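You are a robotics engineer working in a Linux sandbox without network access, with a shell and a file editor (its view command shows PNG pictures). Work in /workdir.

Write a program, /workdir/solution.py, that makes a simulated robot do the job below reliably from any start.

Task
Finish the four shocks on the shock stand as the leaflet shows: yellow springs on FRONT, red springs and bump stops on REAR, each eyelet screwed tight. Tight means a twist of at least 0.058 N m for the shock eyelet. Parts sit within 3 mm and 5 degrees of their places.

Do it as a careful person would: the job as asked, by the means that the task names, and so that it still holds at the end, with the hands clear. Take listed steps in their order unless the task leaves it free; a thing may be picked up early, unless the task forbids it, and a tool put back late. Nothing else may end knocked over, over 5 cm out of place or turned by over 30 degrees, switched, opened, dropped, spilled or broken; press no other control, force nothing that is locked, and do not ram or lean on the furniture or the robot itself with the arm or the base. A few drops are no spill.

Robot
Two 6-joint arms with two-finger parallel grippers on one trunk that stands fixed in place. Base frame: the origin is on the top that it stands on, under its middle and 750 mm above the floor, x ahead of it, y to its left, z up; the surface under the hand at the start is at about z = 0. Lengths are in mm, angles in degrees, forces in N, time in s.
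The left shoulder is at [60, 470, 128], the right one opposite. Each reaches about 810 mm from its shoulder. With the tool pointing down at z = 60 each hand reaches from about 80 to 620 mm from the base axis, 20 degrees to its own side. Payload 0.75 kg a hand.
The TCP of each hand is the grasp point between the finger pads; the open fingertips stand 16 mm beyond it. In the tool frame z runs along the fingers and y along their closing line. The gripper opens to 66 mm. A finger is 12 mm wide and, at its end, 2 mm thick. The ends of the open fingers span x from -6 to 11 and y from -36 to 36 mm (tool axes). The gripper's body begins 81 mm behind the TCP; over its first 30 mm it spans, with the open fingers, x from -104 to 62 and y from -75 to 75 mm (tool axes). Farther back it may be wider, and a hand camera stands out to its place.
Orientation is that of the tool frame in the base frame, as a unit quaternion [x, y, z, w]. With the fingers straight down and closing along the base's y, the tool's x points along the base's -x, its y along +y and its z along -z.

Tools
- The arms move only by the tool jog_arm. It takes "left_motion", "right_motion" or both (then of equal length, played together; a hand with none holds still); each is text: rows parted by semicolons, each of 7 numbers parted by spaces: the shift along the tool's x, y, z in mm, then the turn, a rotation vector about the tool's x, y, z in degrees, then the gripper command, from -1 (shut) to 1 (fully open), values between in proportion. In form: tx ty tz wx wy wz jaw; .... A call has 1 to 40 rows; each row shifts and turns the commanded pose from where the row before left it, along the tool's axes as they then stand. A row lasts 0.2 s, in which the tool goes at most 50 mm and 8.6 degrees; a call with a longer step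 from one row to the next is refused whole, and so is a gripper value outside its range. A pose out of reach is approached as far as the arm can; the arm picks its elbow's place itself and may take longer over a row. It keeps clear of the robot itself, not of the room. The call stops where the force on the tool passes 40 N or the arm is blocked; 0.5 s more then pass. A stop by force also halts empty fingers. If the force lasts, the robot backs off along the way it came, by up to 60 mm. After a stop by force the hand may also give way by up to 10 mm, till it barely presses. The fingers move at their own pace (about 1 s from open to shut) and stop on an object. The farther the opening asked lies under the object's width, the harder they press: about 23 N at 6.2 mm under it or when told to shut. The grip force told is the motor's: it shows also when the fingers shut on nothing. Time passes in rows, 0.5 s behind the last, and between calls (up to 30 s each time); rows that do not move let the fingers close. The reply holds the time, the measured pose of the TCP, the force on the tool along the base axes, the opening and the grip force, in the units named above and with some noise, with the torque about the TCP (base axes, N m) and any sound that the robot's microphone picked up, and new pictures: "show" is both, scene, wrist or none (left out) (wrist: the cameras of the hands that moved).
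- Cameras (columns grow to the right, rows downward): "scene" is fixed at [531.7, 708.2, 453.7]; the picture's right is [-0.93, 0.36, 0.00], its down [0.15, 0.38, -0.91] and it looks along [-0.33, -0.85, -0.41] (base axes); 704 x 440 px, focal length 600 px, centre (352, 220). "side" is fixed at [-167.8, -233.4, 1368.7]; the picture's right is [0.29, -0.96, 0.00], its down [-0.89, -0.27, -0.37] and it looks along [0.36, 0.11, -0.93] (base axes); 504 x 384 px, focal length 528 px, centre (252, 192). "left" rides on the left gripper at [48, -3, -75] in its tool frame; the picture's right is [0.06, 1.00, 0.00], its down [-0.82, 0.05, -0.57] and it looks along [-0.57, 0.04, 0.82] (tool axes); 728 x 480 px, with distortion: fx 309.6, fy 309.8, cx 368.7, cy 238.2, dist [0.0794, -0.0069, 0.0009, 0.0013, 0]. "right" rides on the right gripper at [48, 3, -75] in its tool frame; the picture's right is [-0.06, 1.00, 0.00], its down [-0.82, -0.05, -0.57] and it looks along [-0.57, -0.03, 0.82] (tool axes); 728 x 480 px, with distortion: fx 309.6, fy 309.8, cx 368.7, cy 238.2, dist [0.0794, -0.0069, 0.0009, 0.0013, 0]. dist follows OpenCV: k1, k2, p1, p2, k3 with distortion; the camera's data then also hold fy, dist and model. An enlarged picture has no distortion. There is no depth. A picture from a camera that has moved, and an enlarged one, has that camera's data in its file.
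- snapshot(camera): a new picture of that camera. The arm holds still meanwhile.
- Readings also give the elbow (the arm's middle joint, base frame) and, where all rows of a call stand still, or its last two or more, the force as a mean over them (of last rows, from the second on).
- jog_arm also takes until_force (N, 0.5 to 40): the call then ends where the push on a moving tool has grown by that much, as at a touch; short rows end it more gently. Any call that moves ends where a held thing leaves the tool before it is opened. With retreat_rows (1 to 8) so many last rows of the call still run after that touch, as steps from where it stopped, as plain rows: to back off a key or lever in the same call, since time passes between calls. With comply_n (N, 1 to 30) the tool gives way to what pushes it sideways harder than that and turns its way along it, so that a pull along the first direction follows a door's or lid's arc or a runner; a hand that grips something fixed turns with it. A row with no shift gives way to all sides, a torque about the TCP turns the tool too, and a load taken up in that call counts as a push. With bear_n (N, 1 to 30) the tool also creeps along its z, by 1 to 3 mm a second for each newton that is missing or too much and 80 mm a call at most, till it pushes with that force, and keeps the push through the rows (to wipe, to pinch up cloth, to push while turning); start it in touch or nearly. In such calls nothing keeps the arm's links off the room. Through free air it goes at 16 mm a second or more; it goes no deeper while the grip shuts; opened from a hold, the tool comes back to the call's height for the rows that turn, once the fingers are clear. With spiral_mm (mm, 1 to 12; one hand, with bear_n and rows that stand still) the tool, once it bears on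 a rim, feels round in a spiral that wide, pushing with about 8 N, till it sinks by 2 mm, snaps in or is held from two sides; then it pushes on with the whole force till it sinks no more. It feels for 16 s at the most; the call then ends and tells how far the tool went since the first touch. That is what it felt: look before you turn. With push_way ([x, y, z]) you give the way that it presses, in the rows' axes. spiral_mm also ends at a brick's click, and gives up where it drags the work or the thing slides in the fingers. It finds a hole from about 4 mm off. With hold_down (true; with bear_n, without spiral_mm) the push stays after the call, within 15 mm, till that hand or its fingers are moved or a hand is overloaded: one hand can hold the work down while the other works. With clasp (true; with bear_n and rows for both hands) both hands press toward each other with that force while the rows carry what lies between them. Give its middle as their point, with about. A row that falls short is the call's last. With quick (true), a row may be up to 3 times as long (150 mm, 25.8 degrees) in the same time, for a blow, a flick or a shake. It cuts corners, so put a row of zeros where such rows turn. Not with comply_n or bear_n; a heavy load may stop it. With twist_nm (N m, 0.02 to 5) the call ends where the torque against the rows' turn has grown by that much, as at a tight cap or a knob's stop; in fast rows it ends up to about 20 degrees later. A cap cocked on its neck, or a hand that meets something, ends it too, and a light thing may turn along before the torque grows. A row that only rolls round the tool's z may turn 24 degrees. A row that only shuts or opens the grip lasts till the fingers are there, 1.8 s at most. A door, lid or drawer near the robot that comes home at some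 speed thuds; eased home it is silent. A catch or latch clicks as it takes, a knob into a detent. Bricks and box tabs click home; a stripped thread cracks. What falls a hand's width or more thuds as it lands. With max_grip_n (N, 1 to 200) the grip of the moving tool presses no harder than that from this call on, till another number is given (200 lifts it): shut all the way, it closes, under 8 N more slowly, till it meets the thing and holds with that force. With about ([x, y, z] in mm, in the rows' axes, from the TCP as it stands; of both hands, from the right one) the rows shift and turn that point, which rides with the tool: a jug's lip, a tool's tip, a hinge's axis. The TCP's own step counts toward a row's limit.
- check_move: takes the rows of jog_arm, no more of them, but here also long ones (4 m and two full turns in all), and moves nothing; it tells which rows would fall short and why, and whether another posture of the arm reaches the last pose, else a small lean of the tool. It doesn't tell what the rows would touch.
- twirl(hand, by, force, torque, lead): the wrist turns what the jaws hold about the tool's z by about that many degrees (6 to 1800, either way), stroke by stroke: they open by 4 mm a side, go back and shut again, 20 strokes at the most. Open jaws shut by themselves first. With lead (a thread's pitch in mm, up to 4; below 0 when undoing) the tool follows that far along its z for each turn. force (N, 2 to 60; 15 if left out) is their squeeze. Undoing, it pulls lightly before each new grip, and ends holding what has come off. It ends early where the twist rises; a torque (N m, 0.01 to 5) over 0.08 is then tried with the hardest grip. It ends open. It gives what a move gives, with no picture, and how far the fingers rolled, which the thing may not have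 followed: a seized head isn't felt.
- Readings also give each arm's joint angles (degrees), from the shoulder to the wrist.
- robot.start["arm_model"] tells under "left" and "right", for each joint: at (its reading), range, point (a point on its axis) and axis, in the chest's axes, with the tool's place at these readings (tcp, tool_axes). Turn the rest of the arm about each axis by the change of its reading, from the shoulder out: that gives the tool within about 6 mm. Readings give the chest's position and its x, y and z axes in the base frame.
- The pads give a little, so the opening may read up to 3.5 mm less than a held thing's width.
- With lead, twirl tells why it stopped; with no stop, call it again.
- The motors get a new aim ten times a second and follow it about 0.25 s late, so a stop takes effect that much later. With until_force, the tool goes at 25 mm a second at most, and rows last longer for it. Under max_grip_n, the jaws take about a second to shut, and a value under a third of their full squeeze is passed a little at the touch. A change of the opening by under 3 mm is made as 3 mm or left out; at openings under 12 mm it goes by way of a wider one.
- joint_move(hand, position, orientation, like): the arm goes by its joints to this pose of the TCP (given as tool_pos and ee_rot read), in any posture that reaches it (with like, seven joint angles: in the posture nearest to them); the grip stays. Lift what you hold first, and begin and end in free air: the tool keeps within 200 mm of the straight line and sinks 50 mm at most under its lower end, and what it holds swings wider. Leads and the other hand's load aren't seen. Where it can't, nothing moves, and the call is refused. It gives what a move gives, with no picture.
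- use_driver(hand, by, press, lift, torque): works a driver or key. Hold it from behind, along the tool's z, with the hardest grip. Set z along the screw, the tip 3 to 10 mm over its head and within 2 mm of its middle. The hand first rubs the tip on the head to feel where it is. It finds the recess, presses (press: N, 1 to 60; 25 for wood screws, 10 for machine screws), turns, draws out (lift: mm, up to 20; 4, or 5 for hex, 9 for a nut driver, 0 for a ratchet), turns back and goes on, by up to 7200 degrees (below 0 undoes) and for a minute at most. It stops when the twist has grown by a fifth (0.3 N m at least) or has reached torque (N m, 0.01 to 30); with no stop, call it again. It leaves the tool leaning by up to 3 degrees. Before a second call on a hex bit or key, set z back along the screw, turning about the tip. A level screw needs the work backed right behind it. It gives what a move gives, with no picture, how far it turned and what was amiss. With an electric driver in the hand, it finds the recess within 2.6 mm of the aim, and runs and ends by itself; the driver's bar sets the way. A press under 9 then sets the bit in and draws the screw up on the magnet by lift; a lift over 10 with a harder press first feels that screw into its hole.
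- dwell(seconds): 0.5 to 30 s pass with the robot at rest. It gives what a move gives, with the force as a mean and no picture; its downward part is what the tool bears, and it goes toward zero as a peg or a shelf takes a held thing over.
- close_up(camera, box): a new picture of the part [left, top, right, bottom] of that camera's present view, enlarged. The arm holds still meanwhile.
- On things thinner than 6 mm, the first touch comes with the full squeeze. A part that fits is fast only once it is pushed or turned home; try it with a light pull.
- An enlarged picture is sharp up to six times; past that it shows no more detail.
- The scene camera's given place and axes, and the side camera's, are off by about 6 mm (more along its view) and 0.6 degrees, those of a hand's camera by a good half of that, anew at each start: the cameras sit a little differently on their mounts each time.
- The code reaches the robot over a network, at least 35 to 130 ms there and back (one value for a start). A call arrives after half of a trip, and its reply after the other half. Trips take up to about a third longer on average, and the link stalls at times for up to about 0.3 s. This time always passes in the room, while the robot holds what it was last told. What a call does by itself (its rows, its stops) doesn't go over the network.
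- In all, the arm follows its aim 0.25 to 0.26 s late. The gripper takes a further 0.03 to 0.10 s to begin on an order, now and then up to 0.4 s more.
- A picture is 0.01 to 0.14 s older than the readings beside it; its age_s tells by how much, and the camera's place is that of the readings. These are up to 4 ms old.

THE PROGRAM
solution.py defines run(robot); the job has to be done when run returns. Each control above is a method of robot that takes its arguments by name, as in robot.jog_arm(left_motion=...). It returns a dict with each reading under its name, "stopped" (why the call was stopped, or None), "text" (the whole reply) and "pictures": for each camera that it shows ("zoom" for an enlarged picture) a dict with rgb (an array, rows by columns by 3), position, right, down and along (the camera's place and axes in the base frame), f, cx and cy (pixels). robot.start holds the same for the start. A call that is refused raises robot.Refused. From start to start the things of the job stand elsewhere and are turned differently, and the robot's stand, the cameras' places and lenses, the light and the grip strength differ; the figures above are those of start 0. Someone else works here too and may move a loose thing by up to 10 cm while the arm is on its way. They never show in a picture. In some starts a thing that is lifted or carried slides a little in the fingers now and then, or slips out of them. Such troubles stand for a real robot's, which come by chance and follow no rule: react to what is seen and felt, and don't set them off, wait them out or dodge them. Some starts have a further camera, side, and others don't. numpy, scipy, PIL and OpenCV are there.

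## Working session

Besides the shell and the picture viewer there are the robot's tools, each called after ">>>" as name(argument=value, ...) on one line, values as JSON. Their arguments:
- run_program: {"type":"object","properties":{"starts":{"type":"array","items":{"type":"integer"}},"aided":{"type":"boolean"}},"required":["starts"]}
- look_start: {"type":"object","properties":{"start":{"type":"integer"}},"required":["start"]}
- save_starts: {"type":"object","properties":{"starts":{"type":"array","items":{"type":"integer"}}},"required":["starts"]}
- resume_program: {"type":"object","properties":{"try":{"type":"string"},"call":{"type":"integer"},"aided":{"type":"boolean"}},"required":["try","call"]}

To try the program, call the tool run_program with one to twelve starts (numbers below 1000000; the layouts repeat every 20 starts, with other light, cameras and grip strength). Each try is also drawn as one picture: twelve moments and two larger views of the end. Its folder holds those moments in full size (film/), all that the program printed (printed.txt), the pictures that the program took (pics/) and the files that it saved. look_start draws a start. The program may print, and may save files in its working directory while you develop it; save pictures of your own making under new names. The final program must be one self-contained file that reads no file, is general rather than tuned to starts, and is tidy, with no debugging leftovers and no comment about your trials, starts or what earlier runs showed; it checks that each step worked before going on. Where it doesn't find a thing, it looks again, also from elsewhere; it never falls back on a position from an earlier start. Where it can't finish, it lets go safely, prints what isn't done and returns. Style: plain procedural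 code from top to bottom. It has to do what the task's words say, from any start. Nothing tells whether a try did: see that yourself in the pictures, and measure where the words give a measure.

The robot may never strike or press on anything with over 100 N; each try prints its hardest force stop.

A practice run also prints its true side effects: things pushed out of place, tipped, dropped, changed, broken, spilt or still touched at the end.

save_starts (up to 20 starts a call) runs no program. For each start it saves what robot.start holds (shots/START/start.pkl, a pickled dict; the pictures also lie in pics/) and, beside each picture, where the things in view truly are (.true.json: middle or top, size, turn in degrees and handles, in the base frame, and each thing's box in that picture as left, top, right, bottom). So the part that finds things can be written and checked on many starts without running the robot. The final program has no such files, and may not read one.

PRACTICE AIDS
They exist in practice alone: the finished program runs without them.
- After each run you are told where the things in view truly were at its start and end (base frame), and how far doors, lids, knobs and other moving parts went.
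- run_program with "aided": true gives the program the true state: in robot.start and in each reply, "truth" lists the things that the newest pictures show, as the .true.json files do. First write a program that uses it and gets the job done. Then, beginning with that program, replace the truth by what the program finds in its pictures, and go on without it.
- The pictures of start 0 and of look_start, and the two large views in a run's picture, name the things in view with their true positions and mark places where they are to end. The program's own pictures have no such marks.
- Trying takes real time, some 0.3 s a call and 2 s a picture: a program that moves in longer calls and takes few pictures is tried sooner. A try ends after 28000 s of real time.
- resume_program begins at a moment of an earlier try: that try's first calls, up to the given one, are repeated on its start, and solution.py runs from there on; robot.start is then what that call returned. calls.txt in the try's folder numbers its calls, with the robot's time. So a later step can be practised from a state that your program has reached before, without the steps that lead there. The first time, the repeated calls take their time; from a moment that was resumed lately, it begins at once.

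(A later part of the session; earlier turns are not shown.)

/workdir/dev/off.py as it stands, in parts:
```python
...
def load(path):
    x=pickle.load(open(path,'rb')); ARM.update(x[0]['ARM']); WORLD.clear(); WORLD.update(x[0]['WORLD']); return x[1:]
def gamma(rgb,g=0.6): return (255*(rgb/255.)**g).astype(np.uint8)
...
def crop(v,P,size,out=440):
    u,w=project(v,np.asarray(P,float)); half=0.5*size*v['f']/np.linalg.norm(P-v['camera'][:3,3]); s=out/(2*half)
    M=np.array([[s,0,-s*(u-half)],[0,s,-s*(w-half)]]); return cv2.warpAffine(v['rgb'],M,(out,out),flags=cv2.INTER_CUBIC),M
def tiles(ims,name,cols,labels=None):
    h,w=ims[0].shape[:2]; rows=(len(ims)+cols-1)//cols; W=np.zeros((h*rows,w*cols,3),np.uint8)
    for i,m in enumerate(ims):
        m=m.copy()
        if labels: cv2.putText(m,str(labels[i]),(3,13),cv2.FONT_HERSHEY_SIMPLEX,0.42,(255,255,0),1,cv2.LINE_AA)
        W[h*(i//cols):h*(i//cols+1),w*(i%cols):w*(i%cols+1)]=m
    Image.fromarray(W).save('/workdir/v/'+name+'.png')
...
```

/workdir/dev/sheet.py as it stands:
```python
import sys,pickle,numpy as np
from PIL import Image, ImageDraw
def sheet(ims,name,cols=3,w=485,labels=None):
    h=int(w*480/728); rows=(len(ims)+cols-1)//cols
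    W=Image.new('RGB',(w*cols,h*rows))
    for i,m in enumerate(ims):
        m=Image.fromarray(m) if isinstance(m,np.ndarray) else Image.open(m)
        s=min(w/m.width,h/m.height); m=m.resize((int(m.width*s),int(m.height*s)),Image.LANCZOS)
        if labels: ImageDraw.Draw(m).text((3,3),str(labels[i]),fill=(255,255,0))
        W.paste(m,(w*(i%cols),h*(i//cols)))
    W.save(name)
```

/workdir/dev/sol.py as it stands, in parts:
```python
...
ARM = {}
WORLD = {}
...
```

```bash
cd /workdir; cat src/p6_plans.py src/p7_work.py src/p8_run.py dev/hooks.py dev/r1.py
```

```text
# ---------------------------------------------------------------- choosing grips and places

YAWS = np.arange(24) * 15 * DEG
LOWEST_PITCH, HIGHEST_PITCH = -57 * DEG, 43 * DEG
PLAY = 12.0
DETOUR = 3.0


def stands(part):
    return tilt_of(part["pose"]) < (20 if part["kind"] == "eyelet" else 8) * DEG


def hold_on(part):
    """The width at which a part is taken, and the stretch of its axis that the pads are to cover."""
    kind, shape = part["kind"], SHAPES[part["kind"]]
    if kind == "eyelet":
        return (7.0, 4.5, 14.0) if stands(part) else (11.0, -13.0, -4.0)
    if "spring" in kind:
        return 2 * shape["radius"], shape["height"] / 2 - 22, shape["height"] / 2
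    return 2 * shape["radius"], -2.0 if kind == "cup" else 0.5 - shape["height"] / 2, shape["height"] / 2 - 0.5


def pitch_of(tool):
    return np.arctan2(tool[2, 0], -tool[2, 2])


def effort(hand, tool, rise, points, cylinders):
    """How awkward it is to come down to a pose from a height above it. Infinite where it cannot be done."""
    angles = np.array([angles_for(hand, tool), angles_for(hand, leaned(hand, lifted(tool, rise)))])
    margin = min(np.min(angles - LOWEST_ANGLES), np.min(HIGHEST_ANGLES - angles))
    if margin < 0:
        return np.inf
    cloud = apply(tool, points)
    rooms = np.array([clearance(cloud, cylinders).min(), headroom(cloud[points[:, 2] < -14]).min(), 30.0])
    if cloud[:, 2].min() < MAT_Z - 1.5:
        rooms[2] = 2 * apart(beyond_box(cloud, WORLD["board"]), cloud[:, 2] - MAT_Z).min()
    if rooms.min() < 2.5:
        return np.inf
    return np.sum([5, 3, 3] / rooms) + 8 / (margin / DEG + 4) + outreach(cloud) / 12 + 0.1 * abs(angles[0, 5])


def grip_pose(part, yaw, pitch):
    """The pose in which the pads cover the most of a part and stay off the ground, and the share that they cover."""
    width, low, high = hold_on(part)
    line = apply(part["pose"], np.outer(np.linspace(low, high, 12), Z))
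    rotation, best = downward(yaw, pitch), (-1.0, None)
    tips = np.array([PAD + [x * (5.3 + 0.26 * back), y * (width + PLAY) / 2, -back]
                     for back in (0, 3, 6, 9, 12, 16) for x in (-1, 1) for y in (-1, 1)]) @ rotation.T
    depth = np.ptp(line @ rotation[:, 2]) / 2 + (0 if stands(part) and abs(pitch) < 0.1 else 1.5)
    for aside in (0, -2, 2, -4, 4):
        place = line.mean(0) - rotation @ (PAD + [aside, 0, -depth])
        while headroom(tips + place).min() < 1.6:
            place = place + 0.5 * Z
        local = (line - place) @ rotation - PAD
        inside = np.minimum(-local[:, 2], 4.5 - 0.2 * local[:, 2] - np.abs(local[:, 0]))
        cover = np.clip(inside + 0.5, 0, 2).mean() / 2 - 0.015 * abs(aside)
        if cover > best[0]:
            best = cover, pose(rotation, place)
    return best


def grips(hand, part):
    """For each angle between fingers and part, the best way to take it: effort and pose of the tool."""
    frame = part["pose"]
    if part["kind"] == "eyelet" and stands(part):
        yaws, pitches = heading(frame) + np.array([0, np.pi]), (0, -10, -20)
    elif stands(part):
        yaws, pitches = YAWS, (0, -10, -20, -30)
    else:
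        yaws = YAWS if frame[2, 2] < -0.99 else np.arctan2(frame[1, 2], frame[0, 2]) + np.array([0, np.pi])
        pitches = (-56, -52, -44, -36, -27, -18, -9, 0, 9, 18, 27, 34, 38, 42)
    points, cylinders, best = hand_points(hold_on(part)[0] + PLAY), obstacles([part]), {}
    for pitch in np.array(pitches) * DEG:
        for yaw in yaws:
            cover, tool = grip_pose(part, yaw, pitch)
            if cover < 0.15:
                continue
            cost = effort(hand, tool, 35, points, cylinders) + 0.25 / cover + 0.5 * abs(pitch)
            cost += sum(2.0 for failed in part["failed grips"] if np.abs(failed - tool)[:3, :3].max() < 0.3)
            slant = round(np.arctan2(*(frame[:3, 2] @ tool[:3, :3])[[0, 2]]) / (4 * DEG))
            if cost < best.get(slant, (np.inf,))[0]:
                best[slant] = cost, tool
    return list(best.values())


def as_held(part, tool):
    """The part in the tool's frame, once the fingers have closed on it."""
    frame = inverse(tool) @ part["pose"]
    if part["kind"] in ("collar", "bump stop") and frame[2, 2] > 0:
        frame = frame @ HALF_TURN
    rotation = align(frame[:3, 2], unit(frame[:3, 2] * [1, 0, 1])) @ frame[:3, :3]
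    return {"kind": part["kind"], "pose": pose(rotation, frame[:3, 3] * [1, 0, 1]), "width": hold_on(part)[0]}


def underside(held):
    return apply(held["pose"], -Z * SHAPES[held["kind"]]["height"] / 2)


def placing(held, yaw, tilt, place):
    """The pose of the tool that tips the held part so far about the closing line and rests it on a place."""
    level = downward(yaw)
    rotation = align(level @ held["pose"][:3, 2], rot(level[:, 1] * tilt) @ Z) @ level
    height = -lowest_point(SHAPES[held["kind"]], rotation @ held["pose"][:3, :3])
    return pose(rotation, place + Z * height - rotation @ held["pose"][:3, 3])


def on_shock(hand, held, shock, yaw, level):
    """The pose of the tool that has the held part on a shock's axis with its underside at a level."""
    place = np.r_[shock["foot"][:2], level]
    return leaned(hand, placing(held, yaw, 0.0, place), place)


def plan_mounting(hand, held, shock):
    """The effort of putting the held part on a shock, the yaw for it, and the level at which to let go."""
    kind, best = held["kind"], (np.inf, None, None)
    yaws, seat = YAWS, seat_level(kind, shock)
    if kind == "eyelet":
        ring = heading(placing(held, 0.0, 0.0, np.zeros(3)) @ held["pose"])
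        yaws, seat = heading(WORLD["stand frame"]) - ring + RING_LEAD + np.array([-0.5, 0.5]) * np.pi, seat + 3
    pitch = pitch_of(placing(held, 0.0, 0.0, np.zeros(3)))
    if not -34 * DEG < pitch < 14 * DEG:
        return best
    points, cylinders = hand_points(held["width"] + 5), obstacles()
    for yaw in yaws:
        lean = tilt_of(on_shock(hand, held, shock, yaw, tip_level(shock) + 8) @ held["pose"])
        if lean > (5.5 if kind == "eyelet" else 1) * DEG:
            continue
        for level in np.arange(seat, max(seat, min(seat + 26, entry_level(kind, shock) - 14)) + 0.1, 2):
            cost = effort(hand, on_shock(hand, held, shock, yaw, level), tip_level(shock) + 20 - level, points, cylinders)
            best = min(best, (cost + (level - seat) / 15 + 0.2 * lean / DEG, yaw, level), key=lambda plan: plan[0])
            if cost < 1.4:
                break
    return best


def free_spots(hands):
    """A few places on the mat with room round them, where these hands work well."""
    places = CELLS[::10, ::10].reshape(-1, 2)
    places = places[beyond_box(places, WORLD["board"]) < -30]
    cylinders = np.vstack([obstacles(), [[*place, 25, 0] for place in WORLD["pegs"]]])
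    room = np.minimum((np.linalg.norm(places[:, None] - cylinders[:, :2], axis=2) - cylinders[:, 2]).min(1),
                      beyond_box(places, WORLD["stand"]))
    reach = np.max([np.abs(np.linalg.norm(places - ARM[hand]["shoulder"][:2], axis=1) - 380) for hand in hands], 0)
    costs, spots = 60 / np.clip(room, 1, 90) + (reach / 130) ** 2 + 100 * (room < 28), []
    while len(spots) < 5 and costs.min() < 100:
        spots.append((costs.min() / 2, np.r_[places[costs.argmin()], MAT_Z]))
        costs[np.linalg.norm(places - spots[-1][1][:2], axis=1) < 40] = np.inf
    return spots


def plan_setting_down(hand, held, spots):
    """The effort of putting the held part on the mat so that it is better to take, with place, yaw and tilt.

    It is stood upright if the hand can be pitched that far, and else laid on its side.
    """
    best, lying = (np.inf, None, None, None), (97 if held["kind"] == "eyelet" else 90) * DEG
    points, cylinders = hand_points(held["width"] + PLAY), obstacles()
    for tilts in (np.array([0, 4, -4, 8, -8]) * DEG, np.array([1, -1, 0.95, -0.95]) * lying):
        pitches = [pitch_of(placing(held, 0.0, tilt, np.zeros(3))) for tilt in tilts]
        tilts = [tilt for tilt, pitch in zip(tilts, pitches) if LOWEST_PITCH < pitch < HIGHEST_PITCH]
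        for tilt in tilts[:2]:
            for spot_cost, spot in spots:
                for yaw in YAWS[::2]:
                    tool = placing(held, yaw, tilt, spot)
                    cost = effort(hand, tool, 35, points, cylinders) + spot_cost + min(6 * abs(tilt), DETOUR)
                    if abs(tilt) > 1 and cost < best[0]:
                        part = {"kind": held["kind"], "pose": tool @ held["pose"]}
                        cost += min(effort(hand, grip_pose(part, yaw + turn, pitch * DEG)[1], 35, points, cylinders)
                                    for turn, pitch in ((np.pi * (tilt < 0), 40), (np.pi * (tilt > 0), -52)))
                    best = min(best, (cost, spot, yaw, tilt), key=lambda plan: plan[0])
        if best[0] < np.inf:
            break
    return best


def hand_beside(shock):
    return "left" if shock["foot"][1] > 0 else "right"


def choose_grip(part, shock):
    """The hand and the pose of its tool that bring a part to a shock, or nearer to it, with the least effort."""
    choices = [(cost + 0.2 * (hand != WORLD["working"]), hand, tool) for hand in HANDS for cost, tool in grips(hand, part)]
    choices.sort(key=lambda choice: choice[0])
    best, spots = (np.inf, None, None), {hand: free_spots((hand, hand_beside(shock))) for hand in HANDS}
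    for cost, hand, tool in choices:
        if cost < best[0]:
            best = min(best, (cost + plan_mounting(hand, as_held(part, tool), shock)[0], hand, tool), key=lambda plan: plan[0])
    for cost, hand, tool in choices:
        if cost + DETOUR + 0.5 < best[0]:
            cost += DETOUR + plan_setting_down(hand, as_held(part, tool), spots[hand])[0]
            best = min(best, (cost, hand, tool), key=lambda plan: plan[0])
    if best[1] is None:
        raise Trouble("no hand can take the %s where it lies" % part["kind"])
    note("grip", best[1], best[0], heading(best[2]) / DEG, pitch_of(best[2]) / DEG)  #D
    return best[1:]
# ---------------------------------------------------------------- handling the parts

RING_LEAD = 0.0 * DEG


def holds_something(hand):
    return ARM[hand]["opening"] == 0 and ARM[hand]["gap"] > 2.5


def let_go(hand):
    """Opens the fingers a little and draws them straight up off the part."""
    arm = ARM[hand]
    set_opening(hand, min(arm["held"]["width"] + PLAY, FULL_GAP))
    arm["held"] = None
    slide(hand, lifted(true_tool(hand), 15), PAD)


def pick(hand, part, grip):
    arm, shape, centre = ARM[hand], SHAPES[part["kind"]], part["pose"][:3, 3]
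    width = hold_on(part)[0]
    rise = part_points(part)[:, 2].max() + 4 - apply(grip, hand_points(width))[:, 2].min()
    arm["opening"] = width + PLAY
    travel(hand, lifted(grip, rise + 12), rest=3)
    view = enlarge(look(hand), centre, 45 + 0.7 * shape["height"])
    frame, score, share = fit_shape(shape, part["pose"], [view], [0.7, 0.7, 0.3, 1, 1, 2])
    note("last look", frame[:3, 3] - centre, score, share, len(view["mat"]) if "mat" in view else "")  #D
    keep("last", dict(part), [view], frame)  #D
    if share < 0.15:
        raise Trouble("the %s is no longer where it was" % part["kind"])
    grip = shift((frame[:3, 3] - centre) * [1, 1, 0]) @ grip
    part["pose"] = shift((frame[:3, 3] - centre) * [1, 1, 0]) @ part["pose"]
    hover(hand, lifted(grip, rise), PAD, 1.2, 3)
    free = arm["force"][2]
    offset = slide(hand, grip, PAD, False)
    for _ in range(2):
        if abs(offset[2]) > 1.3 and arm["force"][2] < free + 10:
            offset = nudge(hand, grip, PAD, False)
    part["failed grips"].append(grip)
    if offset[2] > 3:
        raise Trouble("the fingers did not get down round the %s" % part["kind"])
    set_opening(hand, 0.0, max_grip_n=200)
    note("shut", offset_from(hand, grip, PAD), arm["gap"])  #D
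    if not holds_something(hand):
        raise Trouble("the fingers closed without the %s" % part["kind"])
    arm["held"] = as_held(part, true_tool(hand))
    forget(part)
    if stands(part) and part["kind"] not in ("collar", "cup") and part["strength"] < np.inf:
        WORLD["lumps"].append([*centre[:2], 0.85 * shape["radius"], min(PEG_TOP, MAT_Z + 0.8 * shape["height"])])
    slide(hand, lifted(grip, 30 if "spring" in part["kind"] else 14), PAD)


def check_held(hand, view):
    """Measures how the part really sits between the fingers. Returns by how much it had turned, or None if unseen."""
    held, tool = ARM[hand]["held"], tool_in(view)
    shape, expected, axes = SHAPES[held["kind"]], tool @ held["pose"], tool[:3, :3]
    near = fit_shape(shape, expected, [view], [0.8, 0.8, 0.8, 1, 2.5, 3], axes)
    frames = [tool @ turn_about(PAD - 5 * Z, Y * turn * DEG) @ held["pose"] for turn in range(-48, 49, 6)]
    far = search(shape, frames, [view], [axes[:, 0] * 8, axes[:, 2] * 12], [3, 0.8, 3, 1.5, 10, 10], axes)
    frame, score, share = far if far[1] > near[1] + 0.15 * abs(near[1]) + 3 else near
    note("held", (inverse(tool) @ frame)[:3, 3] - held["pose"][:3, 3], rotvec(axes.T @ frame[:3, :3] @ expected[:3, :3].T @ axes) / DEG, near[1:], far[1:])  #D
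    keep("held", dict(held), [view], frame)  #D
    if not holds_something(hand):
        raise Trouble("the %s has slipped out of the fingers" % held["kind"])
    if share < 0.13:
        return None
    held["pose"] = inverse(tool) @ frame
    return np.arccos(min(frame[:3, 2] @ expected[:3, 2], 1))


def set_down(hand, shock):
    """Puts the held part on the mat, to be taken anew."""
    held = ARM[hand]["held"]
    for _ in range(3):
        cost, spot, yaw, tilt = plan_setting_down(hand, held, free_spots((hand, hand_beside(shock))))
        if spot is None:
            raise Trouble("there is no place to put the %s down" % held["kind"])
        note("set down", spot, yaw / DEG, tilt / DEG, pitch_of(placing(held, yaw, tilt, spot)) / DEG, cost)  #D
        travel(hand, placing(held, yaw, tilt, spot + Z * 25), rest=3)
        view = look(hand)
        size = 45 + SHAPES[held["kind"]]["height"]
        if (check_held(hand, enlarge(view, apply(tool_in(view), held["pose"][:3, 3]), size)) or 0) < 3 * DEG:
            break
    goal, tip = placing(held, yaw, tilt, spot), underside(held)
    hover(hand, lifted(goal, 10), tip, 3.0, 2)
    height = slide(hand, goal, tip, False)[2]
    for _ in range(2):
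        if height > 0.6:
            height = nudge(hand, lifted(goal, -0.8), tip, False)[2] - 0.8
    WORLD["parts"].append({"kind": held["kind"], "pose": goal @ held["pose"], "strength": np.inf, "seen": True,
                           "failed grips": []})
    let_go(hand)


def mount(hand, shock):
    """Puts the held part on a shock. Returns False, still holding it, if that cannot be done with this grip."""
    held = ARM[hand]["held"]
    kind, above = held["kind"], tip_level(shock) + 4
    for _ in range(6):
        cost, yaw, release = plan_mounting(hand, held, shock)
        if yaw is None:
            return False
        note("mount", kind, shock["along"], yaw / DEG, release - seat_level(kind, shock), cost)  #D
        travel(hand, on_shock(hand, held, shock, yaw, above + 12), rest=3)
        view = enlarge(look(hand), np.r_[shock["foot"][:2], above + SHAPES[kind]["height"] / 2 - 12], 110)
        turned_by = check_held(hand, view)
        if not fit_stand([view], 5, [(SHAPES[kind], tool_in(view) @ held["pose"])]):
            WORLD["stand found"] = False
            raise Trouble("the shock is no longer where it was")
        if turned_by is None:
            return False
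        if turned_by > 4 * DEG:
            continue
        tip, entry = underside(held), entry_level(kind, shock)
        hover(hand, on_shock(hand, held, shock, yaw, above), tip, 0.8)
        if entry < above - 10:
            slide(hand, on_shock(hand, held, shock, yaw, entry + 4), tip)
        inside = max(entry - 7, release)
        if slide(hand, on_shock(hand, held, shock, yaw, inside), tip, False)[2] < entry - inside - 2:
            if release < inside:
                slide(hand, on_shock(hand, held, shock, yaw, release), tip, False)
            let_go(hand)
            return True
        note("blocked")  #D
        slide(hand, on_shock(hand, held, shock, yaw, above + 4), tip, False)
    return False


def level_on_shock(kind, shock, views):
    """The pose of a part on a shock's axis as some views show it, or None."""
    shape, seat = SHAPES[kind], seat_level(kind, shock)
    spins = range(0, 180, 15) if kind == "eyelet" else range(0, 360, 45) if "spring" in kind else [0]
    frames = [pose(rot(Z * spin * DEG), [*shock["foot"][:2], level + shape["height"] / 2])
              for level in np.arange(seat + 3, entry_level(kind, shock) + 6, 10) for spin in spins]
    frame, score, share = search(shape, frames, views, [Z * 6], [0.4, 0.4, 3, 2, 2, 20],
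                                 screens=[(stand_shape(), WORLD["stand frame"])])
    note("on shock", frame[:3, 3] - [*shock["foot"][:2], seat + shape["height"] / 2], rotvec(frame[:3, :3]) / DEG, score, share)  #D
    keep("seat", {"kind": kind}, views, frame)  #D
    return frame if share > 0.18 else None


def inspect(hand, kind, shock):
    """Looks at a shock from one side, and if in doubt from another, for the part just put on."""
    views, seat, height = [], seat_level(kind, shock), SHAPES[kind]["height"]
    for _ in range(2):
        middle = np.r_[shock["foot"][:2], (seat + entry_level(kind, shock) + height) / 2]
        shock["parts"][kind] = seat
        views.append(look_at(hand, middle, 120, 42 * DEG, views, [shock]))
        fit_stand(views, 5)
        del shock["parts"][kind]
        frame = level_on_shock(kind, shock, views)
        if frame is not None and frame[2, 3] - height / 2 < seat + (5 if kind == "eyelet" else 2):
            break
    return frame


def bring_part(kind, shock):
    """One round of taking a part and bringing it onto a shock, or onto the mat on its way there."""
    part = find_part(kind)
    hand, grip = choose_grip(part, shock)
    pick(hand, part, grip)
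    if not mount(hand, shock):
        set_down(hand, shock)
        return
    frame = inspect(hand, kind, shock)
    if frame is None:
        WORLD["lost"].append((kind, shock["foot"]))
        raise Trouble("the %s has not stayed on the shock" % kind)
    shock["parts"][kind] = frame[2, 3] - SHAPES[kind]["height"] / 2


def recover(shock):
    """After a mishap, puts down what is still held, and opens fingers that have lost their part."""
    for hand in HANDS:
        arm = ARM[hand]
        if arm["held"] is not None and holds_something(hand):
            set_down(hand, shock)
        elif arm["opening"] == 0:
            if arm["held"] is not None:
                WORLD["lost"].append((arm["held"]["kind"], true_tool(hand)[:3, 3]))
            arm["held"] = None
            set_opening(hand, 30.0)
# ---------------------------------------------------------------- the job

def set_up(robot):
    set_up_arms(robot)
    unknown = (np.array([200.0, -400.0]), np.array([500.0, 400.0]))
    WORLD.update({"robot": robot, "board": unknown, "stand": unknown, "stand found": False, "shocks": [], "parts": [],
                  "lumps": [[350.0, 0.0, 250.0, 150.0]], "leaflet": (515.0, -400.0, 400.0), "pegs": None,
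                  "searched": [], "lost": [], "surveys": 0, "working": None})
    for hand in HANDS:
        get_in_step(hand)
        park(hand)
import pickle as _pk, time as _tm, os, traceback
np.set_printoptions(precision=2, suppress=True, linewidth=200, sign=' ', floatmode='fixed')
def dump(name,obj): _pk.dump(obj,open(name,'wb'))
def state(): return {'ARM':ARM,'WORLD':{k:v for k,v in WORLD.items() if k!='robot'}}
def start_no(): return int(os.getcwd().split('start')[-1].split('_')[0])
def restore(robot,path):
    x=_pk.load(open('/workdir/runs/'+path,'rb')); ARM.update(x[0]['ARM']); WORLD.update(x[0]['WORLD']); WORLD['robot']=robot; return x[1:]
def brief(r): return ' | '.join(l for l in r['text'].split('\n') if not l.startswith(('left','chest','right','clock')))
_T0=_tm.time(); CALLS=[0,0.0]; KEPT=[0]
def _f(x): return '%.2f'%x if isinstance(x,(float,np.floating)) else '('+' '.join(map(_f,x))+')' if isinstance(x,tuple) else str(x)
def note(*a):
    with open('log.txt','a') as f: f.write('%4d %4.0f %s\n'%(CALLS[0],_tm.time()-_T0,' '.join(map(_f,a))))
def keep(tag,part,views,frame):
    KEPT[0]+=1; os.makedirs('kept',exist_ok=True)
    vs=[{k:(cv2.imencode('.jpg',v[k],[1,96])[1] if k=='rgb' else v[k]) for k in v if k not in('edges','mat')} for v in views]
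    dump('kept/%04d_%s.pkl'%(CALLS[0],tag),(part,vs,frame,{h:{k:ARM[h][k] for k in('mount','errors')} for h in HANDS},{k:WORLD.get(k) for k in('shocks','stand frame','board')}))
class Spy:
    def __init__(s,r,n=0): s.r=r; s.Refused=r.Refused; s.start=r.start; s.last=None; CALLS[0]=n
    def __getattr__(s,n):
        def f(**k):
            CALLS[0]+=1; r=getattr(s.r,n)(**k); s.last=r
            if r.get('stopped') or r.get('sound'): note('!!',n,brief(r)[:300])
            return r
        return f
def checkpoint(name): note('== checkpoint',name); dump('%s.pkl'%name,(state(),CALLS[0]))
def resume(robot,path):
    n,=restore(robot,path); WORLD['robot']=Spy(robot,n)
def work(steps):
    try:
        for kind in steps:
            for shock in sorted(missing(kind),key=lambda s:s['foot'][1]):
                for i in range(5):
                    if kind in shock['parts']: break
                    try: recover(shock); bring_part(kind,shock)
                    except Trouble as e: note('TROUBLE',e)
                else: raise Trouble('gave up')
                checkpoint('%s%d'%(kind.replace(' ',''),shock['along']))
    except Exception: note(traceback.format_exc()); checkpoint('fail')
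def run(robot):
    set_up(Spy(robot)); survey(); checkpoint('survey')
    note(np.array(WORLD['lumps']).tolist(),WORLD['leaflet'])
    work(STEPS[:5])
```

```bash
cd /workdir; ls runs/026_start1 runs/026_start1/kept | head -80; grep -v "^ *[0-9]* *[0-9]* hover" runs/026_start1/log.txt | cut -c1-200 | head -120
```

```text
runs/026_start1:
calls.txt
collar-28.pkl
collar-84.pkl
collar28.pkl
fail.pkl
film
film.png
kept
log.txt
pics
printed.txt
solution.py
survey.pkl
views1.pkl
views2.pkl
views3.pkl
views4.pkl
views5.pkl
views6.pkl

runs/026_start1/kept:
0053_examine.pkl
0056_last.pkl
0065_held.pkl
0077_seat.pkl
0080_seat.pkl
0086_examine.pkl
0089_last.pkl
0097_held.pkl
0111_seat.pkl
0117_examine.pkl
0121_last.pkl
0129_held.pkl
0143_seat.pkl
0149_examine.pkl
0152_last.pkl
0161_held.pkl
0178_seat.pkl
0221_examine.pkl
0224_last.pkl
0230_examine.pkl
0273_examine.pkl
0279_examine.pkl
0285_examine.pkl
0292_examine.pkl
0299_examine.pkl
0306_examine.pkl
0313_examine.pkl
0316_last.pkl
0322_examine.pkl
0366_examine.pkl
0369_last.pkl
0375_examine.pkl
0418_examine.pkl
0425_examine.pkl
0432_examine.pkl
0439_examine.pkl
0446_examine.pkl
0452_examine.pkl
0455_last.pkl
0461_examine.pkl
0504_examine.pkl
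0511_examine.pkl
0518_examine.pkl
0524_examine.pkl
0527_last.pkl
  47   85 stand [ 6.61 -3.00  0.01] [ 0.02  0.00 -0.05] 263.20 0.29
  47   88 == checkpoint survey
  47   88 [[430.8958196718068, 189.4141630655953, 10.0, 44.0]] (510.00 -114.00 304.50)
  53  101 examine collar [ 207.64 -295.83    4.50] [ 206.99 -295.02    4.16] 0.27 258.92 0.55
  53  102 grip right 3.87 -105.00 -20.00
  56  106 last look [ 0.03  0.13 -0.01] 137.70 0.57 
  59  109 nudge [-0.78  0.66  0.56] [ 0.00  1.39  0.79 -0.38 -2.15  0.00] [ 0.08  0.01 -0.13  0.14  0.23  0.04] [ 0.40  0.10  1.40] 39.00
  60  110 shut [-0.55  0.18 -0.22] 25.60
  61  111 nudge [ 0.03  0.34  0.97] [-0.31 -2.13 -0.91  0.40  2.95  0.00] [ 0.02 -0.18 -0.05  0.03  0.11 -0.10] [-0.50 -0.20 -3.00] 25.60
  61  112 mount collar -84.00 60.00 6.00 1.74
  65  121 held [ 0.49  0.43  0.56] [-0.00 -0.06  0.00] (103.07 0.53) (109.89 0.55)
  65  121 stand [ 0.07  0.04  0.00] [ 0.02  0.00 -0.03] 87.14 0.29
  67  124 nudge [ 0.28  0.07  0.26] [ 0.00  0.00  2.58  0.14 -3.01  0.00] [-0.05 -0.03  0.04  0.09 -0.16 -0.19] [ 2.00  0.90  0.90] 25.60
  68  126 nudge [-0.77  1.58 -1.42] [ 0.00  0.77  1.30  0.09 -1.57  0.00] [ 0.09  0.21 -0.02  0.24 -0.20  0.22] [-1.00 -0.10  1.30] 25.60
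  69  127 nudge [ 0.54 -0.08 -0.97] [ 0.00  0.36  1.70 -0.40 -2.04  0.00] [-0.06  0.19 -0.13  0.02  0.09 -0.17] [ 1.00  0.50  2.10] 25.60
  70  128 nudge [ 0.28  1.11  1.36] [ 0.00  0.47  1.69  0.21 -2.30  0.00] [ 0.03 -0.00 -0.22  0.07  0.02  0.09] [-0.80  0.80  1.40] 25.40
  71  130 nudge [ 0.85  0.59  4.30] [ 0.00  0.62  1.47 -0.04 -1.90 -0.53] [-0.06 -0.36 -0.19  0.05  0.07 -0.12] [-0.10 -0.80  4.80] 25.40
  72  133 nudge [ 1.39  1.02  9.36] [ 0.00  0.96  1.17  0.16 -1.63  0.00] [-0.01 -0.94 -0.15 -0.11 -0.03 -0.06] [-1.00 -2.90  9.10] 25.40
  74  135 nudge [ 0.63 -0.84 -2.78] [ 0.00 -0.92 -1.59 -0.10  2.50  0.00] [-0.04  0.31 -0.02 -0.24  0.06  0.12] [ 0.10  0.10 -2.70] 39.30
  77  139 stand [-0.14  0.17 -0.01] [ 0.01 -0.00  0.15] 34.16 0.23
  77  139 on shock [ 0.06 -0.03 38.83] [-0.75  0.53 -0.00] -10.90 0.16
  80  143 stand [-0.01 -0.17  0.00] [-0.00 -0.02  0.20] 51.04 0.23
  80  143 on shock [ 0.02 -0.02 38.96] [-0.96  0.56 -0.00] -35.55 0.14
  80  143 TROUBLE the collar has not stayed on the shock
  86  152 examine collar [ 286.05 -165.30   20.50] [ 286.02 -165.06   20.40] 0.12 284.47 0.58
  86  154 grip right 3.07 150.00 -30.00
  89  158 last look [ 0.05  0.05 -0.02] 170.13 0.67 
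  92  162 nudge [-0.47 -0.39  0.87] [ 0.00  1.24  0.42  0.26 -1.37 -0.81] [-0.00  0.03 -0.20 -0.13  0.49 -0.28] [ 0.10 -0.50  2.00] 39.30
  93  163 shut [-0.76 -0.40  0.17] 25.70
  94  166 nudge [-0.27 -0.68 -1.29] [ 0.00 -1.56 -0.71 -0.36  1.65  1.46] [-0.00  0.27 -0.13 -0.19  0.23 -0.16] [ 0.40  0.10 -2.60] 25.70
  94  166 mount collar -84.00 90.00 2.00 1.52
  97  172 held [ 1.27  0.44  0.74] [ 0.01  0.04 -0.05] (76.86 0.47) (85.68 0.50)
  97  172 stand [-0.13  0.06 -0.00] [-0.00 -0.01  0.06] -22.86 0.18
 101  180 nudge [-0.50 -0.40  1.24] [ 0.00  0.62  1.64  0.75 -1.98 -1.13] [ 0.04 -0.11 -0.12 -0.12  0.31 -0.22] [-0.80  0.50  1.50] 25.50
 102  182 nudge [-0.23 -1.20 -0.31] [ 0.00  0.70  1.77  0.67 -2.37 -0.85] [-0.05 -0.11  0.18 -0.06  0.08 -0.34] [ 0.60  1.10  2.20] 25.50
 103  183 nudge [-0.41  0.06  0.03] [ 0.00  0.81  1.37  0.90 -2.06 -0.98] [ 0.06  0.14 -0.31 -0.17  0.44  0.15] [ 0.10  0.20  1.20] 25.50
 104  185 nudge [-0.62  0.66  0.30] [ 0.00  0.62  1.73  0.79 -2.45 -1.26] [-0.05  0.08 -0.12  0.43  0.23 -0.31] [ 0.80  0.50  2.70] 25.50
 105  188 nudge [ 0.28  1.10  3.69] [ 0.00  0.66  1.25  0.41 -1.85 -0.91] [-0.07 -0.15 -0.39  0.33  0.40 -0.30] [-0.40 -1.20  4.80] 25.40
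 106  191 nudge [  0.43   1.93  10.40] [ 0.00  0.98  1.45  0.64 -2.01 -1.06] [-0.07 -0.77 -0.64  0.36  0.75  0.04] [-2.80 -4.40 13.60] 25.20
 108  194 nudge [ 0.45 -0.55 -2.60] [ 0.00 -1.05 -1.45 -1.02  2.22  1.55] [-0.02  0.35 -0.16 -0.27  0.18  0.35] [ 0.00 -0.20 -1.70] 39.30
 111  197 stand [ 0.09 -0.14  0.00] [-0.00  0.01  0.14] 84.45 0.29
 111  198 on shock [ 0.00  0.01 -0.25] [-0.45 -0.26 -0.00] 63.86 0.46
 111  198 == checkpoint collar-84
 117  206 examine collar [ 220.08   50.62   20.50] [ 221.02   50.11   20.14] 0.11 266.59 0.57
 117  208 grip left 3.72 -105.00 -30.00
 121  216 last look [-0.08 -0.23  0.11] 143.79 0.59 
 124  220 nudge [-0.10 -0.45 -0.31] [ 0.00  1.27  0.77 -1.84 -1.77  2.35] [-0.03  0.14 -0.20  0.14  0.16 -0.50] [ 0.50 -0.90  1.80] 39.00
 125  222 shut [ 1.12  0.02 -0.48] 25.70
 126  225 nudge [ 0.11  1.03 -1.67] [ 0.00 -1.73 -0.69  1.71  2.06 -2.03] [ 0.03  0.19 -0.07  0.40  0.21 -0.56] [ 0.20  0.00 -2.60] 25.70
 126  225 mount collar -28.00 330.00 4.00 1.88
 129  233 held [ 0.27 -0.26 -0.05] [-0.00 -0.17  0.00] (72.84 0.47) (74.95 0.48)
 129  233 stand [ 0.06 -0.07  0.00] [-0.01  0.00  0.08] 88.35 0.31
 131  236 nudge [ 0.82  0.54 -1.00] [ 0.00  0.31  1.99  0.40 -2.23 -0.84] [-0.05  0.13 -0.00  0.44  0.08 -0.62] [ 0.10  0.10  0.70] 25.70
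 132  237 nudge [ 0.76  0.75  0.16] [ 0.00  0.36  1.71  0.18 -2.14 -0.36] [ 0.01  0.03 -0.08  0.23  0.21 -0.36] [ 0.70 -1.00  1.30] 25.70
 133  239 nudge [ 0.19  0.45  0.01] [ 0.00  0.54  1.66  0.24 -2.25 -0.49] [-0.07  0.03 -0.05  0.28  0.19 -0.43] [ 0.30 -0.10  1.50] 25.70
 134  241 nudge [-0.20  0.40 -1.14] [ 0.00  0.64  1.51  0.48 -2.15 -0.67] [-0.03  0.15 -0.09  0.02  0.25 -0.23] [-0.20  1.40  1.50] 25.70
 135  242 nudge [ 0.49 -0.78  0.06] [ 0.00  0.49  1.25  0.60 -1.91 -0.68] [-0.02  0.18 -0.31  0.04  0.15 -0.13] [ 0.90 -0.30  2.10] 25.70
 136  246 nudge [ 0.42 -0.28  1.91] [ 0.00  0.65  1.56  0.68 -2.08 -0.93] [ 0.03 -0.04 -0.32 -0.14  0.33  0.13] [ 1.50 -0.60  2.50] 25.70
 137  249 nudge [ 0.44 -0.54  0.91] [ 0.00  0.94  1.47  0.77 -2.26 -1.10] [ 0.01 -0.03 -0.09  0.01 -0.06  0.09] [ 1.70 -1.30  2.40] 25.70
 138  253 nudge [ 0.49 -0.37  2.23] [ 0.00  1.02  1.11  0.73 -1.81 -1.16] [-0.01 -0.21 -0.01  0.14 -0.05  0.08] [ 1.60  0.00  2.20] 25.70
 140  256 nudge [-1.29 -0.74 -3.85] [ 0.00 -1.13 -1.20 -0.87  2.16  1.24] [-0.05  0.37  0.05 -0.31 -0.23  0.32] [ 0.10  0.40 -2.50] 38.70
 143  260 stand [ 0.10  0.12  0.01] [-0.01 -0.01  0.11] 171.67 0.34
 143  261 on shock [-0.03 -0.02 -0.67] [ 0.04  0.15 -0.00] 51.34 0.41
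 143  261 == checkpoint collar-28
 149  271 examine collar [ 230.11  230.36   20.50] [ 231.00  229.04   20.40] 0.36 243.05 0.53
 149  273 grip left 2.66 -60.00 0.00
 152  279 last look [-0.08 -0.05  0.01] 140.10 0.59 
 156  283 nudge [-0.12 -0.36  0.67] [ 0.00  1.15  1.37  0.11 -2.29  0.00] [-0.00 -0.25  0.16 -0.13 -0.24 -0.01] [ 0.40 -0.60  1.20] 38.70
 157  285 shut [-0.40  0.21  0.19] 25.70
 158  287 nudge [ 0.13 -0.30  0.76] [ 0.00 -1.65 -1.26  0.13  3.04  0.00] [-0.18 -0.13 -0.02  0.28  0.01 -0.42] [-0.10  0.50 -1.90] 25.70
 158  287 mount collar 28.00 285.00 2.00 1.53
 161  293 held [ 0.25 -0.21  0.15] [-0.04  0.42  0.00] (97.34 0.52) (97.30 0.52)
 161  293 stand [-0.13  0.06  0.00] [-0.01 -0.00 -0.01] 94.72 0.31
 167  304 nudge [ 0.27  0.14  3.09] [ 0.00  0.00  2.39  0.08 -2.27  0.00] [ 0.03  0.02 -0.63 -0.00  0.63 -0.05] [ 1.20 -1.90  1.20] 25.70
 168  306 nudge [ 0.10 -0.27  0.46] [ 0.00  0.00  2.98 -0.08 -3.13  0.00] [-0.04 -0.01 -0.08  0.03 -0.01  0.10] [ 1.50 -2.10  0.60] 25.70
 169  307 nudge [ 0.36 -0.08  0.57] [ 0.00  0.45  1.73  0.02 -1.90  0.00] [ 0.01  0.03 -0.17  0.02  0.12  0.03] [ 0.00 -0.20  1.20] 25.70
 170  309 nudge [-0.02  0.17  0.57] [ 0.00  0.33  1.95 -0.07 -2.26  0.00] [-0.07 -0.04 -0.05  0.16  0.10 -0.08] [ 0.20 -0.30  1.70] 25.70
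 171  311 nudge [ 0.09  0.50  0.69] [ 0.00  0.44  1.49 -0.03 -1.94  0.00] [ 0.04 -0.31  0.39 -0.03 -0.33  0.06] [-0.50 -1.70  1.60] 25.70
 172  314 nudge [ 0.01  0.32  1.17] [ 0.00  0.98  1.41 -0.10 -2.14  0.00] [ 0.04 -0.25  0.20 -0.06 -0.12  0.01] [ 1.30 -0.60  1.80] 25.70
 173  317 nudge [ 0.09  0.43  0.56] [ 0.00  1.09  1.47 -0.05 -2.37  0.00] [-0.01 -0.32  0.44  0.06 -0.41 -0.04] [ 0.60 -1.50  1.10] 25.70
 175  319 nudge [-0.99  1.08 -3.81] [ 0.00 -0.80 -1.56  0.04  2.36  0.00] [-0.04  0.09  0.60  0.03 -0.43 -0.04] [ 0.30 -0.50 -2.50] 38.70
 178  324 stand [-0.00 -0.03  0.01] [-0.01 -0.01 -0.05] 194.04 0.37
 178  324 on shock [-0.03 -0.00 -0.29] [ 0.25  0.02 -0.00] 34.30 0.35
 178  324 == checkpoint collar28
 221  407 examine collar [ 437.87 -141.62   20.50] [ 428.77 -128.90   24.54] 1.08 15.52 0.22
 221  408 grip right 5.72 75.00 -30.00
 224  414 last look [-0.00  0.69  0.10] -35.57 0.10 
 224  414 TROUBLE the collar is no longer where it was
 230  423 examine collar [ 428.77 -128.90   24.54] [ 428.80 -124.52   19.76] 1.18 -17.11 0.18
 273  506 examine collar [ 382.96  383.16    4.50] [ 380.71  372.77   17.68] 52.96 -32.84 0.14
 279  516 examine collar [ 427.55  246.27   20.50] [ 432.26  248.26   22.76] 19.84 -26.97 0.16
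 285  529 examine collar [ 524.98  329.50    4.50] [ 539.45  316.85   13.62] 47.36 -64.19 0.09
 292  542 examine collar [ 154.72 -282.75    4.50] [ 135.57 -269.20   14.27] 75.32 -72.79 0.01
 299  556 examine collar [ 437.45  186.97   20.50] [ 449.99  165.57   29.83] 73.47 -10.06 0.17
 306  569 examine collar [ 437.08 -190.64   20.50] [ 417.14 -170.98   26.86] 31.87 -36.70 0.14
 313  584 examine collar [ 143.35  378.12    4.50] [ 154.73  360.80   11.37] 88.17 12.19 0.23
 313  584 grip left 7.23 -90.20 38.00
 316  590 last look [-0.00 -0.01 -0.00] -41.19 0.01 
 316  590 TROUBLE the collar is no longer where it was
 322  601 examine collar [ 154.73  360.80   11.37] [ 135.92  369.42   12.61] 89.69 -17.96 0.16
 366  684 examine collar [ 138.16  381.06    4.50] [ 154.83  360.89   11.49] 87.69 17.03 0.24
 366  684 grip left 7.33 -90.25 38.00
 369  690 last look [-0.01 -0.02 -0.00] -41.60 0.01 
 369  690 TROUBLE the collar is no longer where it was
 375  700 examine collar [ 154.83  360.89   11.49] [ 136.12  369.29   12.99] 89.48 -10.82 0.18
 418  776 examine collar [ 436.71 -141.98   20.50] [ 428.84 -129.43   24.70] 4.47 4.86 0.21
 425  788 examine collar [ 140.63  381.69    4.50] [ 122.25  369.81   12.49] 87.89 -17.53 0.15
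 432  802 examine collar [ 429.57 -114.62   20.50] [ 431.40 -130.55   25.95] 28.03 -7.23 0.19
 439  833 examine collar [ 179.86  451.57    4.50] [ 166.67  464.76   14.26] 91.66 -53.55 0.09
 446  882 examine collar [ 407.50 -137.57   20.50] [ 427.36 -129.14   25.79] 10.67 -16.62 0.18
 452  893 examine collar [ 355.56 -289.46    4.50] [ 364.66 -286.90   28.59] 75.43 31.52 0.28
 452  896 grip right 7.48 90.04 34.00
 455  903 last look [ 0.01  0.37 -0.00] -31.08 0.07 
 455  903 TROUBLE the collar is no longer where it was
 461  915 examine collar [ 364.66 -286.90   28.59] [ 364.04 -273.62   14.09] 75.94 -8.03 0.19
 504  996 examine collar [ 122.99  373.11    4.50] [ 103.98  369.75   12.81] 91.10 -12.44 0.17
 511 1010 examine collar [ 455.85 -372.48    4.50] [ 471.52 -389.95   13.81] 89.27 -94.91 0.01
 518 1023 examine collar [ 407.96  243.62   20.50] [ 426.95  251.29   30.04] 51.94 -24.35 0.16
 524 1033 examine collar [ 513.75  312.99    4.50] [ 528.18  299.11   15.00] 85.15 13.44 0.23
 524 1035 grip left 11.18 99.44 27.00
```

```bash
cd /workdir; cat dev/off.py; cat dev/t26.py; cat build.py
```

```text
import sys,pickle,glob,json,time; sys.path.insert(0,'/workdir/dev')
from sol import *
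import sol
from sheet import sheet
from PIL import Image
np.set_printoptions(precision=2, suppress=True, linewidth=170, sign=' ', floatmode='fixed')
def load(path):
    x=pickle.load(open(path,'rb')); ARM.update(x[0]['ARM']); WORLD.clear(); WORLD.update(x[0]['WORLD']); return x[1:]
def gamma(rgb,g=0.6): return (255*(rgb/255.)**g).astype(np.uint8)
RUNS={n:glob.glob('/workdir/runs/02[34]_start%d'%n)[0] for n in range(20,40)}
def close(n): return pickle.load(open(RUNS[n]+'/close.pkl','rb'))
def crop(v,P,size,out=440):
    u,w=project(v,np.asarray(P,float)); half=0.5*size*v['f']/np.linalg.norm(P-v['camera'][:3,3]); s=out/(2*half)
    M=np.array([[s,0,-s*(u-half)],[0,s,-s*(w-half)]]); return cv2.warpAffine(v['rgb'],M,(out,out),flags=cv2.INTER_CUBIC),M
def tiles(ims,name,cols,labels=None):
    h,w=ims[0].shape[:2]; rows=(len(ims)+cols-1)//cols; W=np.zeros((h*rows,w*cols,3),np.uint8)
    for i,m in enumerate(ims):
        m=m.copy()
        if labels: cv2.putText(m,str(labels[i]),(3,13),cv2.FONT_HERSHEY_SIMPLEX,0.42,(255,255,0),1,cv2.LINE_AA)
        W[h*(i//cols):h*(i//cols+1),w*(i%cols):w*(i%cols+1)]=m
    Image.fromarray(W).save('/workdir/v/'+name+'.png')
def overlay(v,shape,frame,size,out=300,g=0.7,centre=None,screens=(),dots=True):
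    im,M=crop(v,frame[:3,3] if centre is None else centre,size,out); im=gamma(im,g).copy()
    p,_,_=visible_edges(shape,frame,v,screens)
    for u in project(v,p)@M[:,:2].T+M[:,2]:
        cv2.circle(im,(int(u[0]*16),int(u[1]*16)),14,(255,0,255),-1,cv2.LINE_AA,4)
    return im
def levels_at(P):
    d=beyond_box(np.asarray(P),WORLD['board']); return [l for l,ok in ((0,d>-8),(16,d<8)) if ok]
def tilt(f): return np.arccos(np.clip(f[2,2],-1,1))/DEG
from t25 import *
scene(35); p=[p for p in WORLD['parts'] if p['kind']=='cup' and tilt_of(p['pose'])>1][0]; print(p['pose'],WORLD['board'])
f=p['pose']; pts=hand_points(38); cyl=obstacles([p])
for yaw in np.arctan2(f[1,2],f[0,2])+np.array([0,np.pi]):
    for pitch in (-56,-44,-27,-9,0,9,27,42):
        c,T=grip_pose(p,yaw,pitch*DEG); cloud=apply(T,pts)
        print('%4.0f %3d cover %.2f low %.1f edge %.1f eff %.1f'%(yaw/DEG,pitch,c,cloud[:,2].min(),apart(beyond_box(cloud, WORLD["board"]), cloud[:, 2] - MAT_Z).min(),effort('left',T,35,pts,cyl)))
import sys,glob,re
parts=sorted(glob.glob('/workdir/src/p*.py'))
s='\n\n'.join(open(p).read().rstrip('\n')+'\n' for p in parts)
open('/workdir/dev/sol.py','w').write(s)
if sys.argv[1:]==['final']:
    s=re.sub(r'\n{4,}','\n\n\n',''.join(l for l in s.splitlines(True) if not l.rstrip().endswith('#D')))
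else:
    for t in sys.argv[1:]: s+='\n\n'+open('/workdir/dev/'+t+'.py').read()
open('/workdir/solution.py','w').write(s)
```

```bash
cd /workdir; python3 build.py hooks r1; ls runs/026_start0/kept | head -40; cat > dev/k.py <<'E'
from off import *
def kept(path):
    part,vs,frame,arms,w=pickle.load(open(path if path.startswith('/') else '/workdir/runs/'+path,'rb'))
    for v in vs: v['rgb']=cv2.imdecode(v['rgb'],1)
    for h in arms: ARM.setdefault(h,{}).update(arms[h])
    WORLD.update(w); return part,vs,frame
E
cat > dev/t27.py <<'E'
from k import *
ims=[]
for f in ['026_start1/kept/0080_seat.pkl','026_start1/kept/0111_seat.pkl']+[g for g in sorted(glob.glob('/workdir/runs/026_start0/kept/*seat*'))[1:2]]:
    part,vs,frame=kept(f)
    for v in vs:
        s=WORLD['shocks'][0]
        ims.append(gamma(crop(v,np.r_[s['foot'][:2],80],90,420)[0],0.7))
tiles(ims,'a',3)
E
python3 dev/t27.py; grep -v hover runs/026_start0/log.txt | cut -c1-190 | head -40
```

```text
0053_examine.pkl
0056_last.pkl
0064_held.pkl
0076_seat.pkl
0079_seat.pkl
0085_examine.pkl
0089_last.pkl
0098_held.pkl
0112_held.pkl
  47   84 stand [ 3.56  6.98  0.03] [ 0.02 -0.02  0.04] 356.33 0.34
  47   88 == checkpoint survey
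  47   88 [[430.1971610498608, -240.9075530851261, 10.0, 44.0]] (502.50 -288.00 454.50)
  53   99 examine collar [ 512.60 -402.95    4.50] [ 512.05 -403.10    4.35] 0.06 262.40 0.55
  53  101 grip right 3.13 -60.00 -20.00
  56  105 last look [ 0.05 -0.09  0.04] 153.62 0.61 
  59  108 nudge [-0.45  0.84 -0.69] [ 0.00  1.28  0.10 -0.59 -0.94  0.00] [-0.01 -0.05  0.23  0.15 -0.34  0.07] [-1.10  0.00  3.10] 38.90
  60  109 shut [-0.15  1.24 -0.79] 25.40
  61  110 nudge [-0.77  0.48 -3.91] [ 0.00 -1.52 -0.60  0.21  1.92 -0.01] [ 0.01  0.48 -0.01  0.14 -0.11 -0.18] [ 0.20  0.20 -3.40] 25.40
  61  111 mount collar -84.00 45.00 8.00 1.74
  64  118 held [-0.26  0.71  0.18] [-0.14 -0.05  0.47] (108.88 0.55) (114.95 0.57)
  64  118 stand [ 0.09  0.09  0.00] [ 0.02 -0.00 -0.01] 162.45 0.32
  66  122 nudge [ 0.15  0.56 -1.54] [ 0.00  0.74  1.59  0.12 -2.21  0.15] [ 0.04  0.11  0.19  0.01 -0.40  0.42] [-0.40 -0.40  0.90] 25.40
  67  124 nudge [ 0.10 -0.65  0.39] [ 0.00  0.59  1.51 -0.16 -1.99  0.00] [ 0.05 -0.07  0.01 -0.26  0.11  0.15] [ 0.20 -0.20  1.30] 25.40
  68  125 nudge [ 0.72 -0.66  1.64] [ 0.00  0.87  1.58  0.08 -2.49  0.00] [-0.06 -0.08 -0.24 -0.15  0.37  0.20] [ 1.00 -0.20  1.80] 25.40
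  69  127 nudge [ 2.14  2.37  1.33] [ 0.00  0.97  1.74  0.20 -2.77  0.00] [-0.06  0.32 -0.63  0.24  0.05 -0.26] [ 0.30 -0.20  1.60] 25.40
  70  130 nudge [ 1.00  1.36  3.54] [ 0.00  0.53  1.82 -0.13 -2.08  0.00] [ 0.02 -0.18 -0.41  0.09  0.23 -0.28] [-0.10 -1.20  9.00] 25.40
  71  133 nudge [  1.99   2.06  10.61] [ 0.00  0.96  1.36 -0.16 -1.94  0.12] [ 0.02 -1.14 -0.35 -0.04  0.02 -0.03] [-3.00 -3.90 14.50] 25.40
  73  137 nudge [-1.42 -0.31 -1.94] [ 0.00 -1.15 -1.65  0.07  2.79  0.00] [ 0.06  0.10  0.18  0.15  0.04  0.01] [ 0.00  1.00 -2.70] 39.40
  76  140 stand [-0.06  0.22 -0.01] [ 0.01 -0.00  0.24] 28.22 0.24
  76  140 on shock [ 0.02 -0.00 39.97] [-0.32 -0.08 -0.00] -17.00 0.14
  79  145 stand [-0.03 -0.14  0.02] [-0.00 -0.00  0.05] 58.02 0.23
  79  145 on shock [-0.09 -0.01 43.79] [-0.03 -0.15  0.00] -50.72 0.12
  79  145 TROUBLE the collar has not stayed on the shock
  85  156 examine collar [ 176.38 -333.05    4.50] [ 176.00 -333.02    4.37] 0.40 261.84 0.55
  85  157 grip right 4.22 180.00 -30.00
  89  166 last look [-0.25  0.19  0.06] 156.68 0.63 
  93  172 nudge [ 0.97 -0.00  0.17] [ 0.00  1.81  0.72  0.36 -2.35 -0.88] [-0.01  0.05 -0.17 -0.14  0.07 -0.08] [ 0.20 -0.60  2.30] 39.40
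  94  172 shut [ 1.00  0.23 -0.44] 25.90
  95  174 nudge [ 0.80  0.60  0.76] [ 0.00 -2.54 -0.72 -0.34  3.32  1.09] [ 0.08 -0.27 -0.04 -0.02 -0.08 -0.06] [ 0.30 -1.00 -2.50] 25.90
  95  174 mount collar -84.00 120.00 4.00 1.55
  98  180 held [ 0.59  0.74  0.23] [-0.05 -0.40  0.27] (116.65 0.62) (117.52 0.62)
  98  180 stand [-0.09  0.05 -0.00] [ 0.01 -0.00  0.10] 93.62 0.29
 101  186 nudge [ 0.32 -0.10  0.71] [ 0.00  0.68  1.63  0.35 -1.74 -1.48] [ 0.04 -0.08 -0.08 -0.18 -0.01  0.30] [ 1.00  0.70  0.60] 25.90
 102  188 nudge [ 0.28 -0.12  0.12] [ 0.00  0.75  1.69  0.42 -1.98 -1.46] [ 0.00 -0.02 -0.02 -0.10 -0.03 -0.03] [-0.30  0.40  1.80] 25.90
 103  189 nudge [-0.14 -0.51 -0.46] [ 0.00  0.79  1.54  0.46 -1.93 -1.20] [-0.03 -0.18  0.34  0.01 -0.33 -0.05] [ 0.40  0.60  1.70] 25.90
 104  191 nudge [-0.45  0.70  2.88] [ 0.00  1.04  1.09  0.47 -1.60 -1.26] [-0.03 -0.29 -0.05  0.29  0.17 -0.09] [ 0.00 -1.80  7.90] 25.90
 105  195 nudge [-1.00  1.27  9.22] [ 0.00  1.09  1.17  0.16 -1.78 -1.04] [-0.31 -0.81 -0.29  1.04  0.93 -0.25] [-3.00 -5.20 14.10] 26.20
 105  195 blocked
 106  197 nudge [-0.39  1.29 -2.18] [ 0.00 -0.72 -2.07 -1.19  2.67  1.94] [ 0.05  0.61 -0.34  0.28  0.35 -0.40] [-1.10  0.00 -2.30] 26.20
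```

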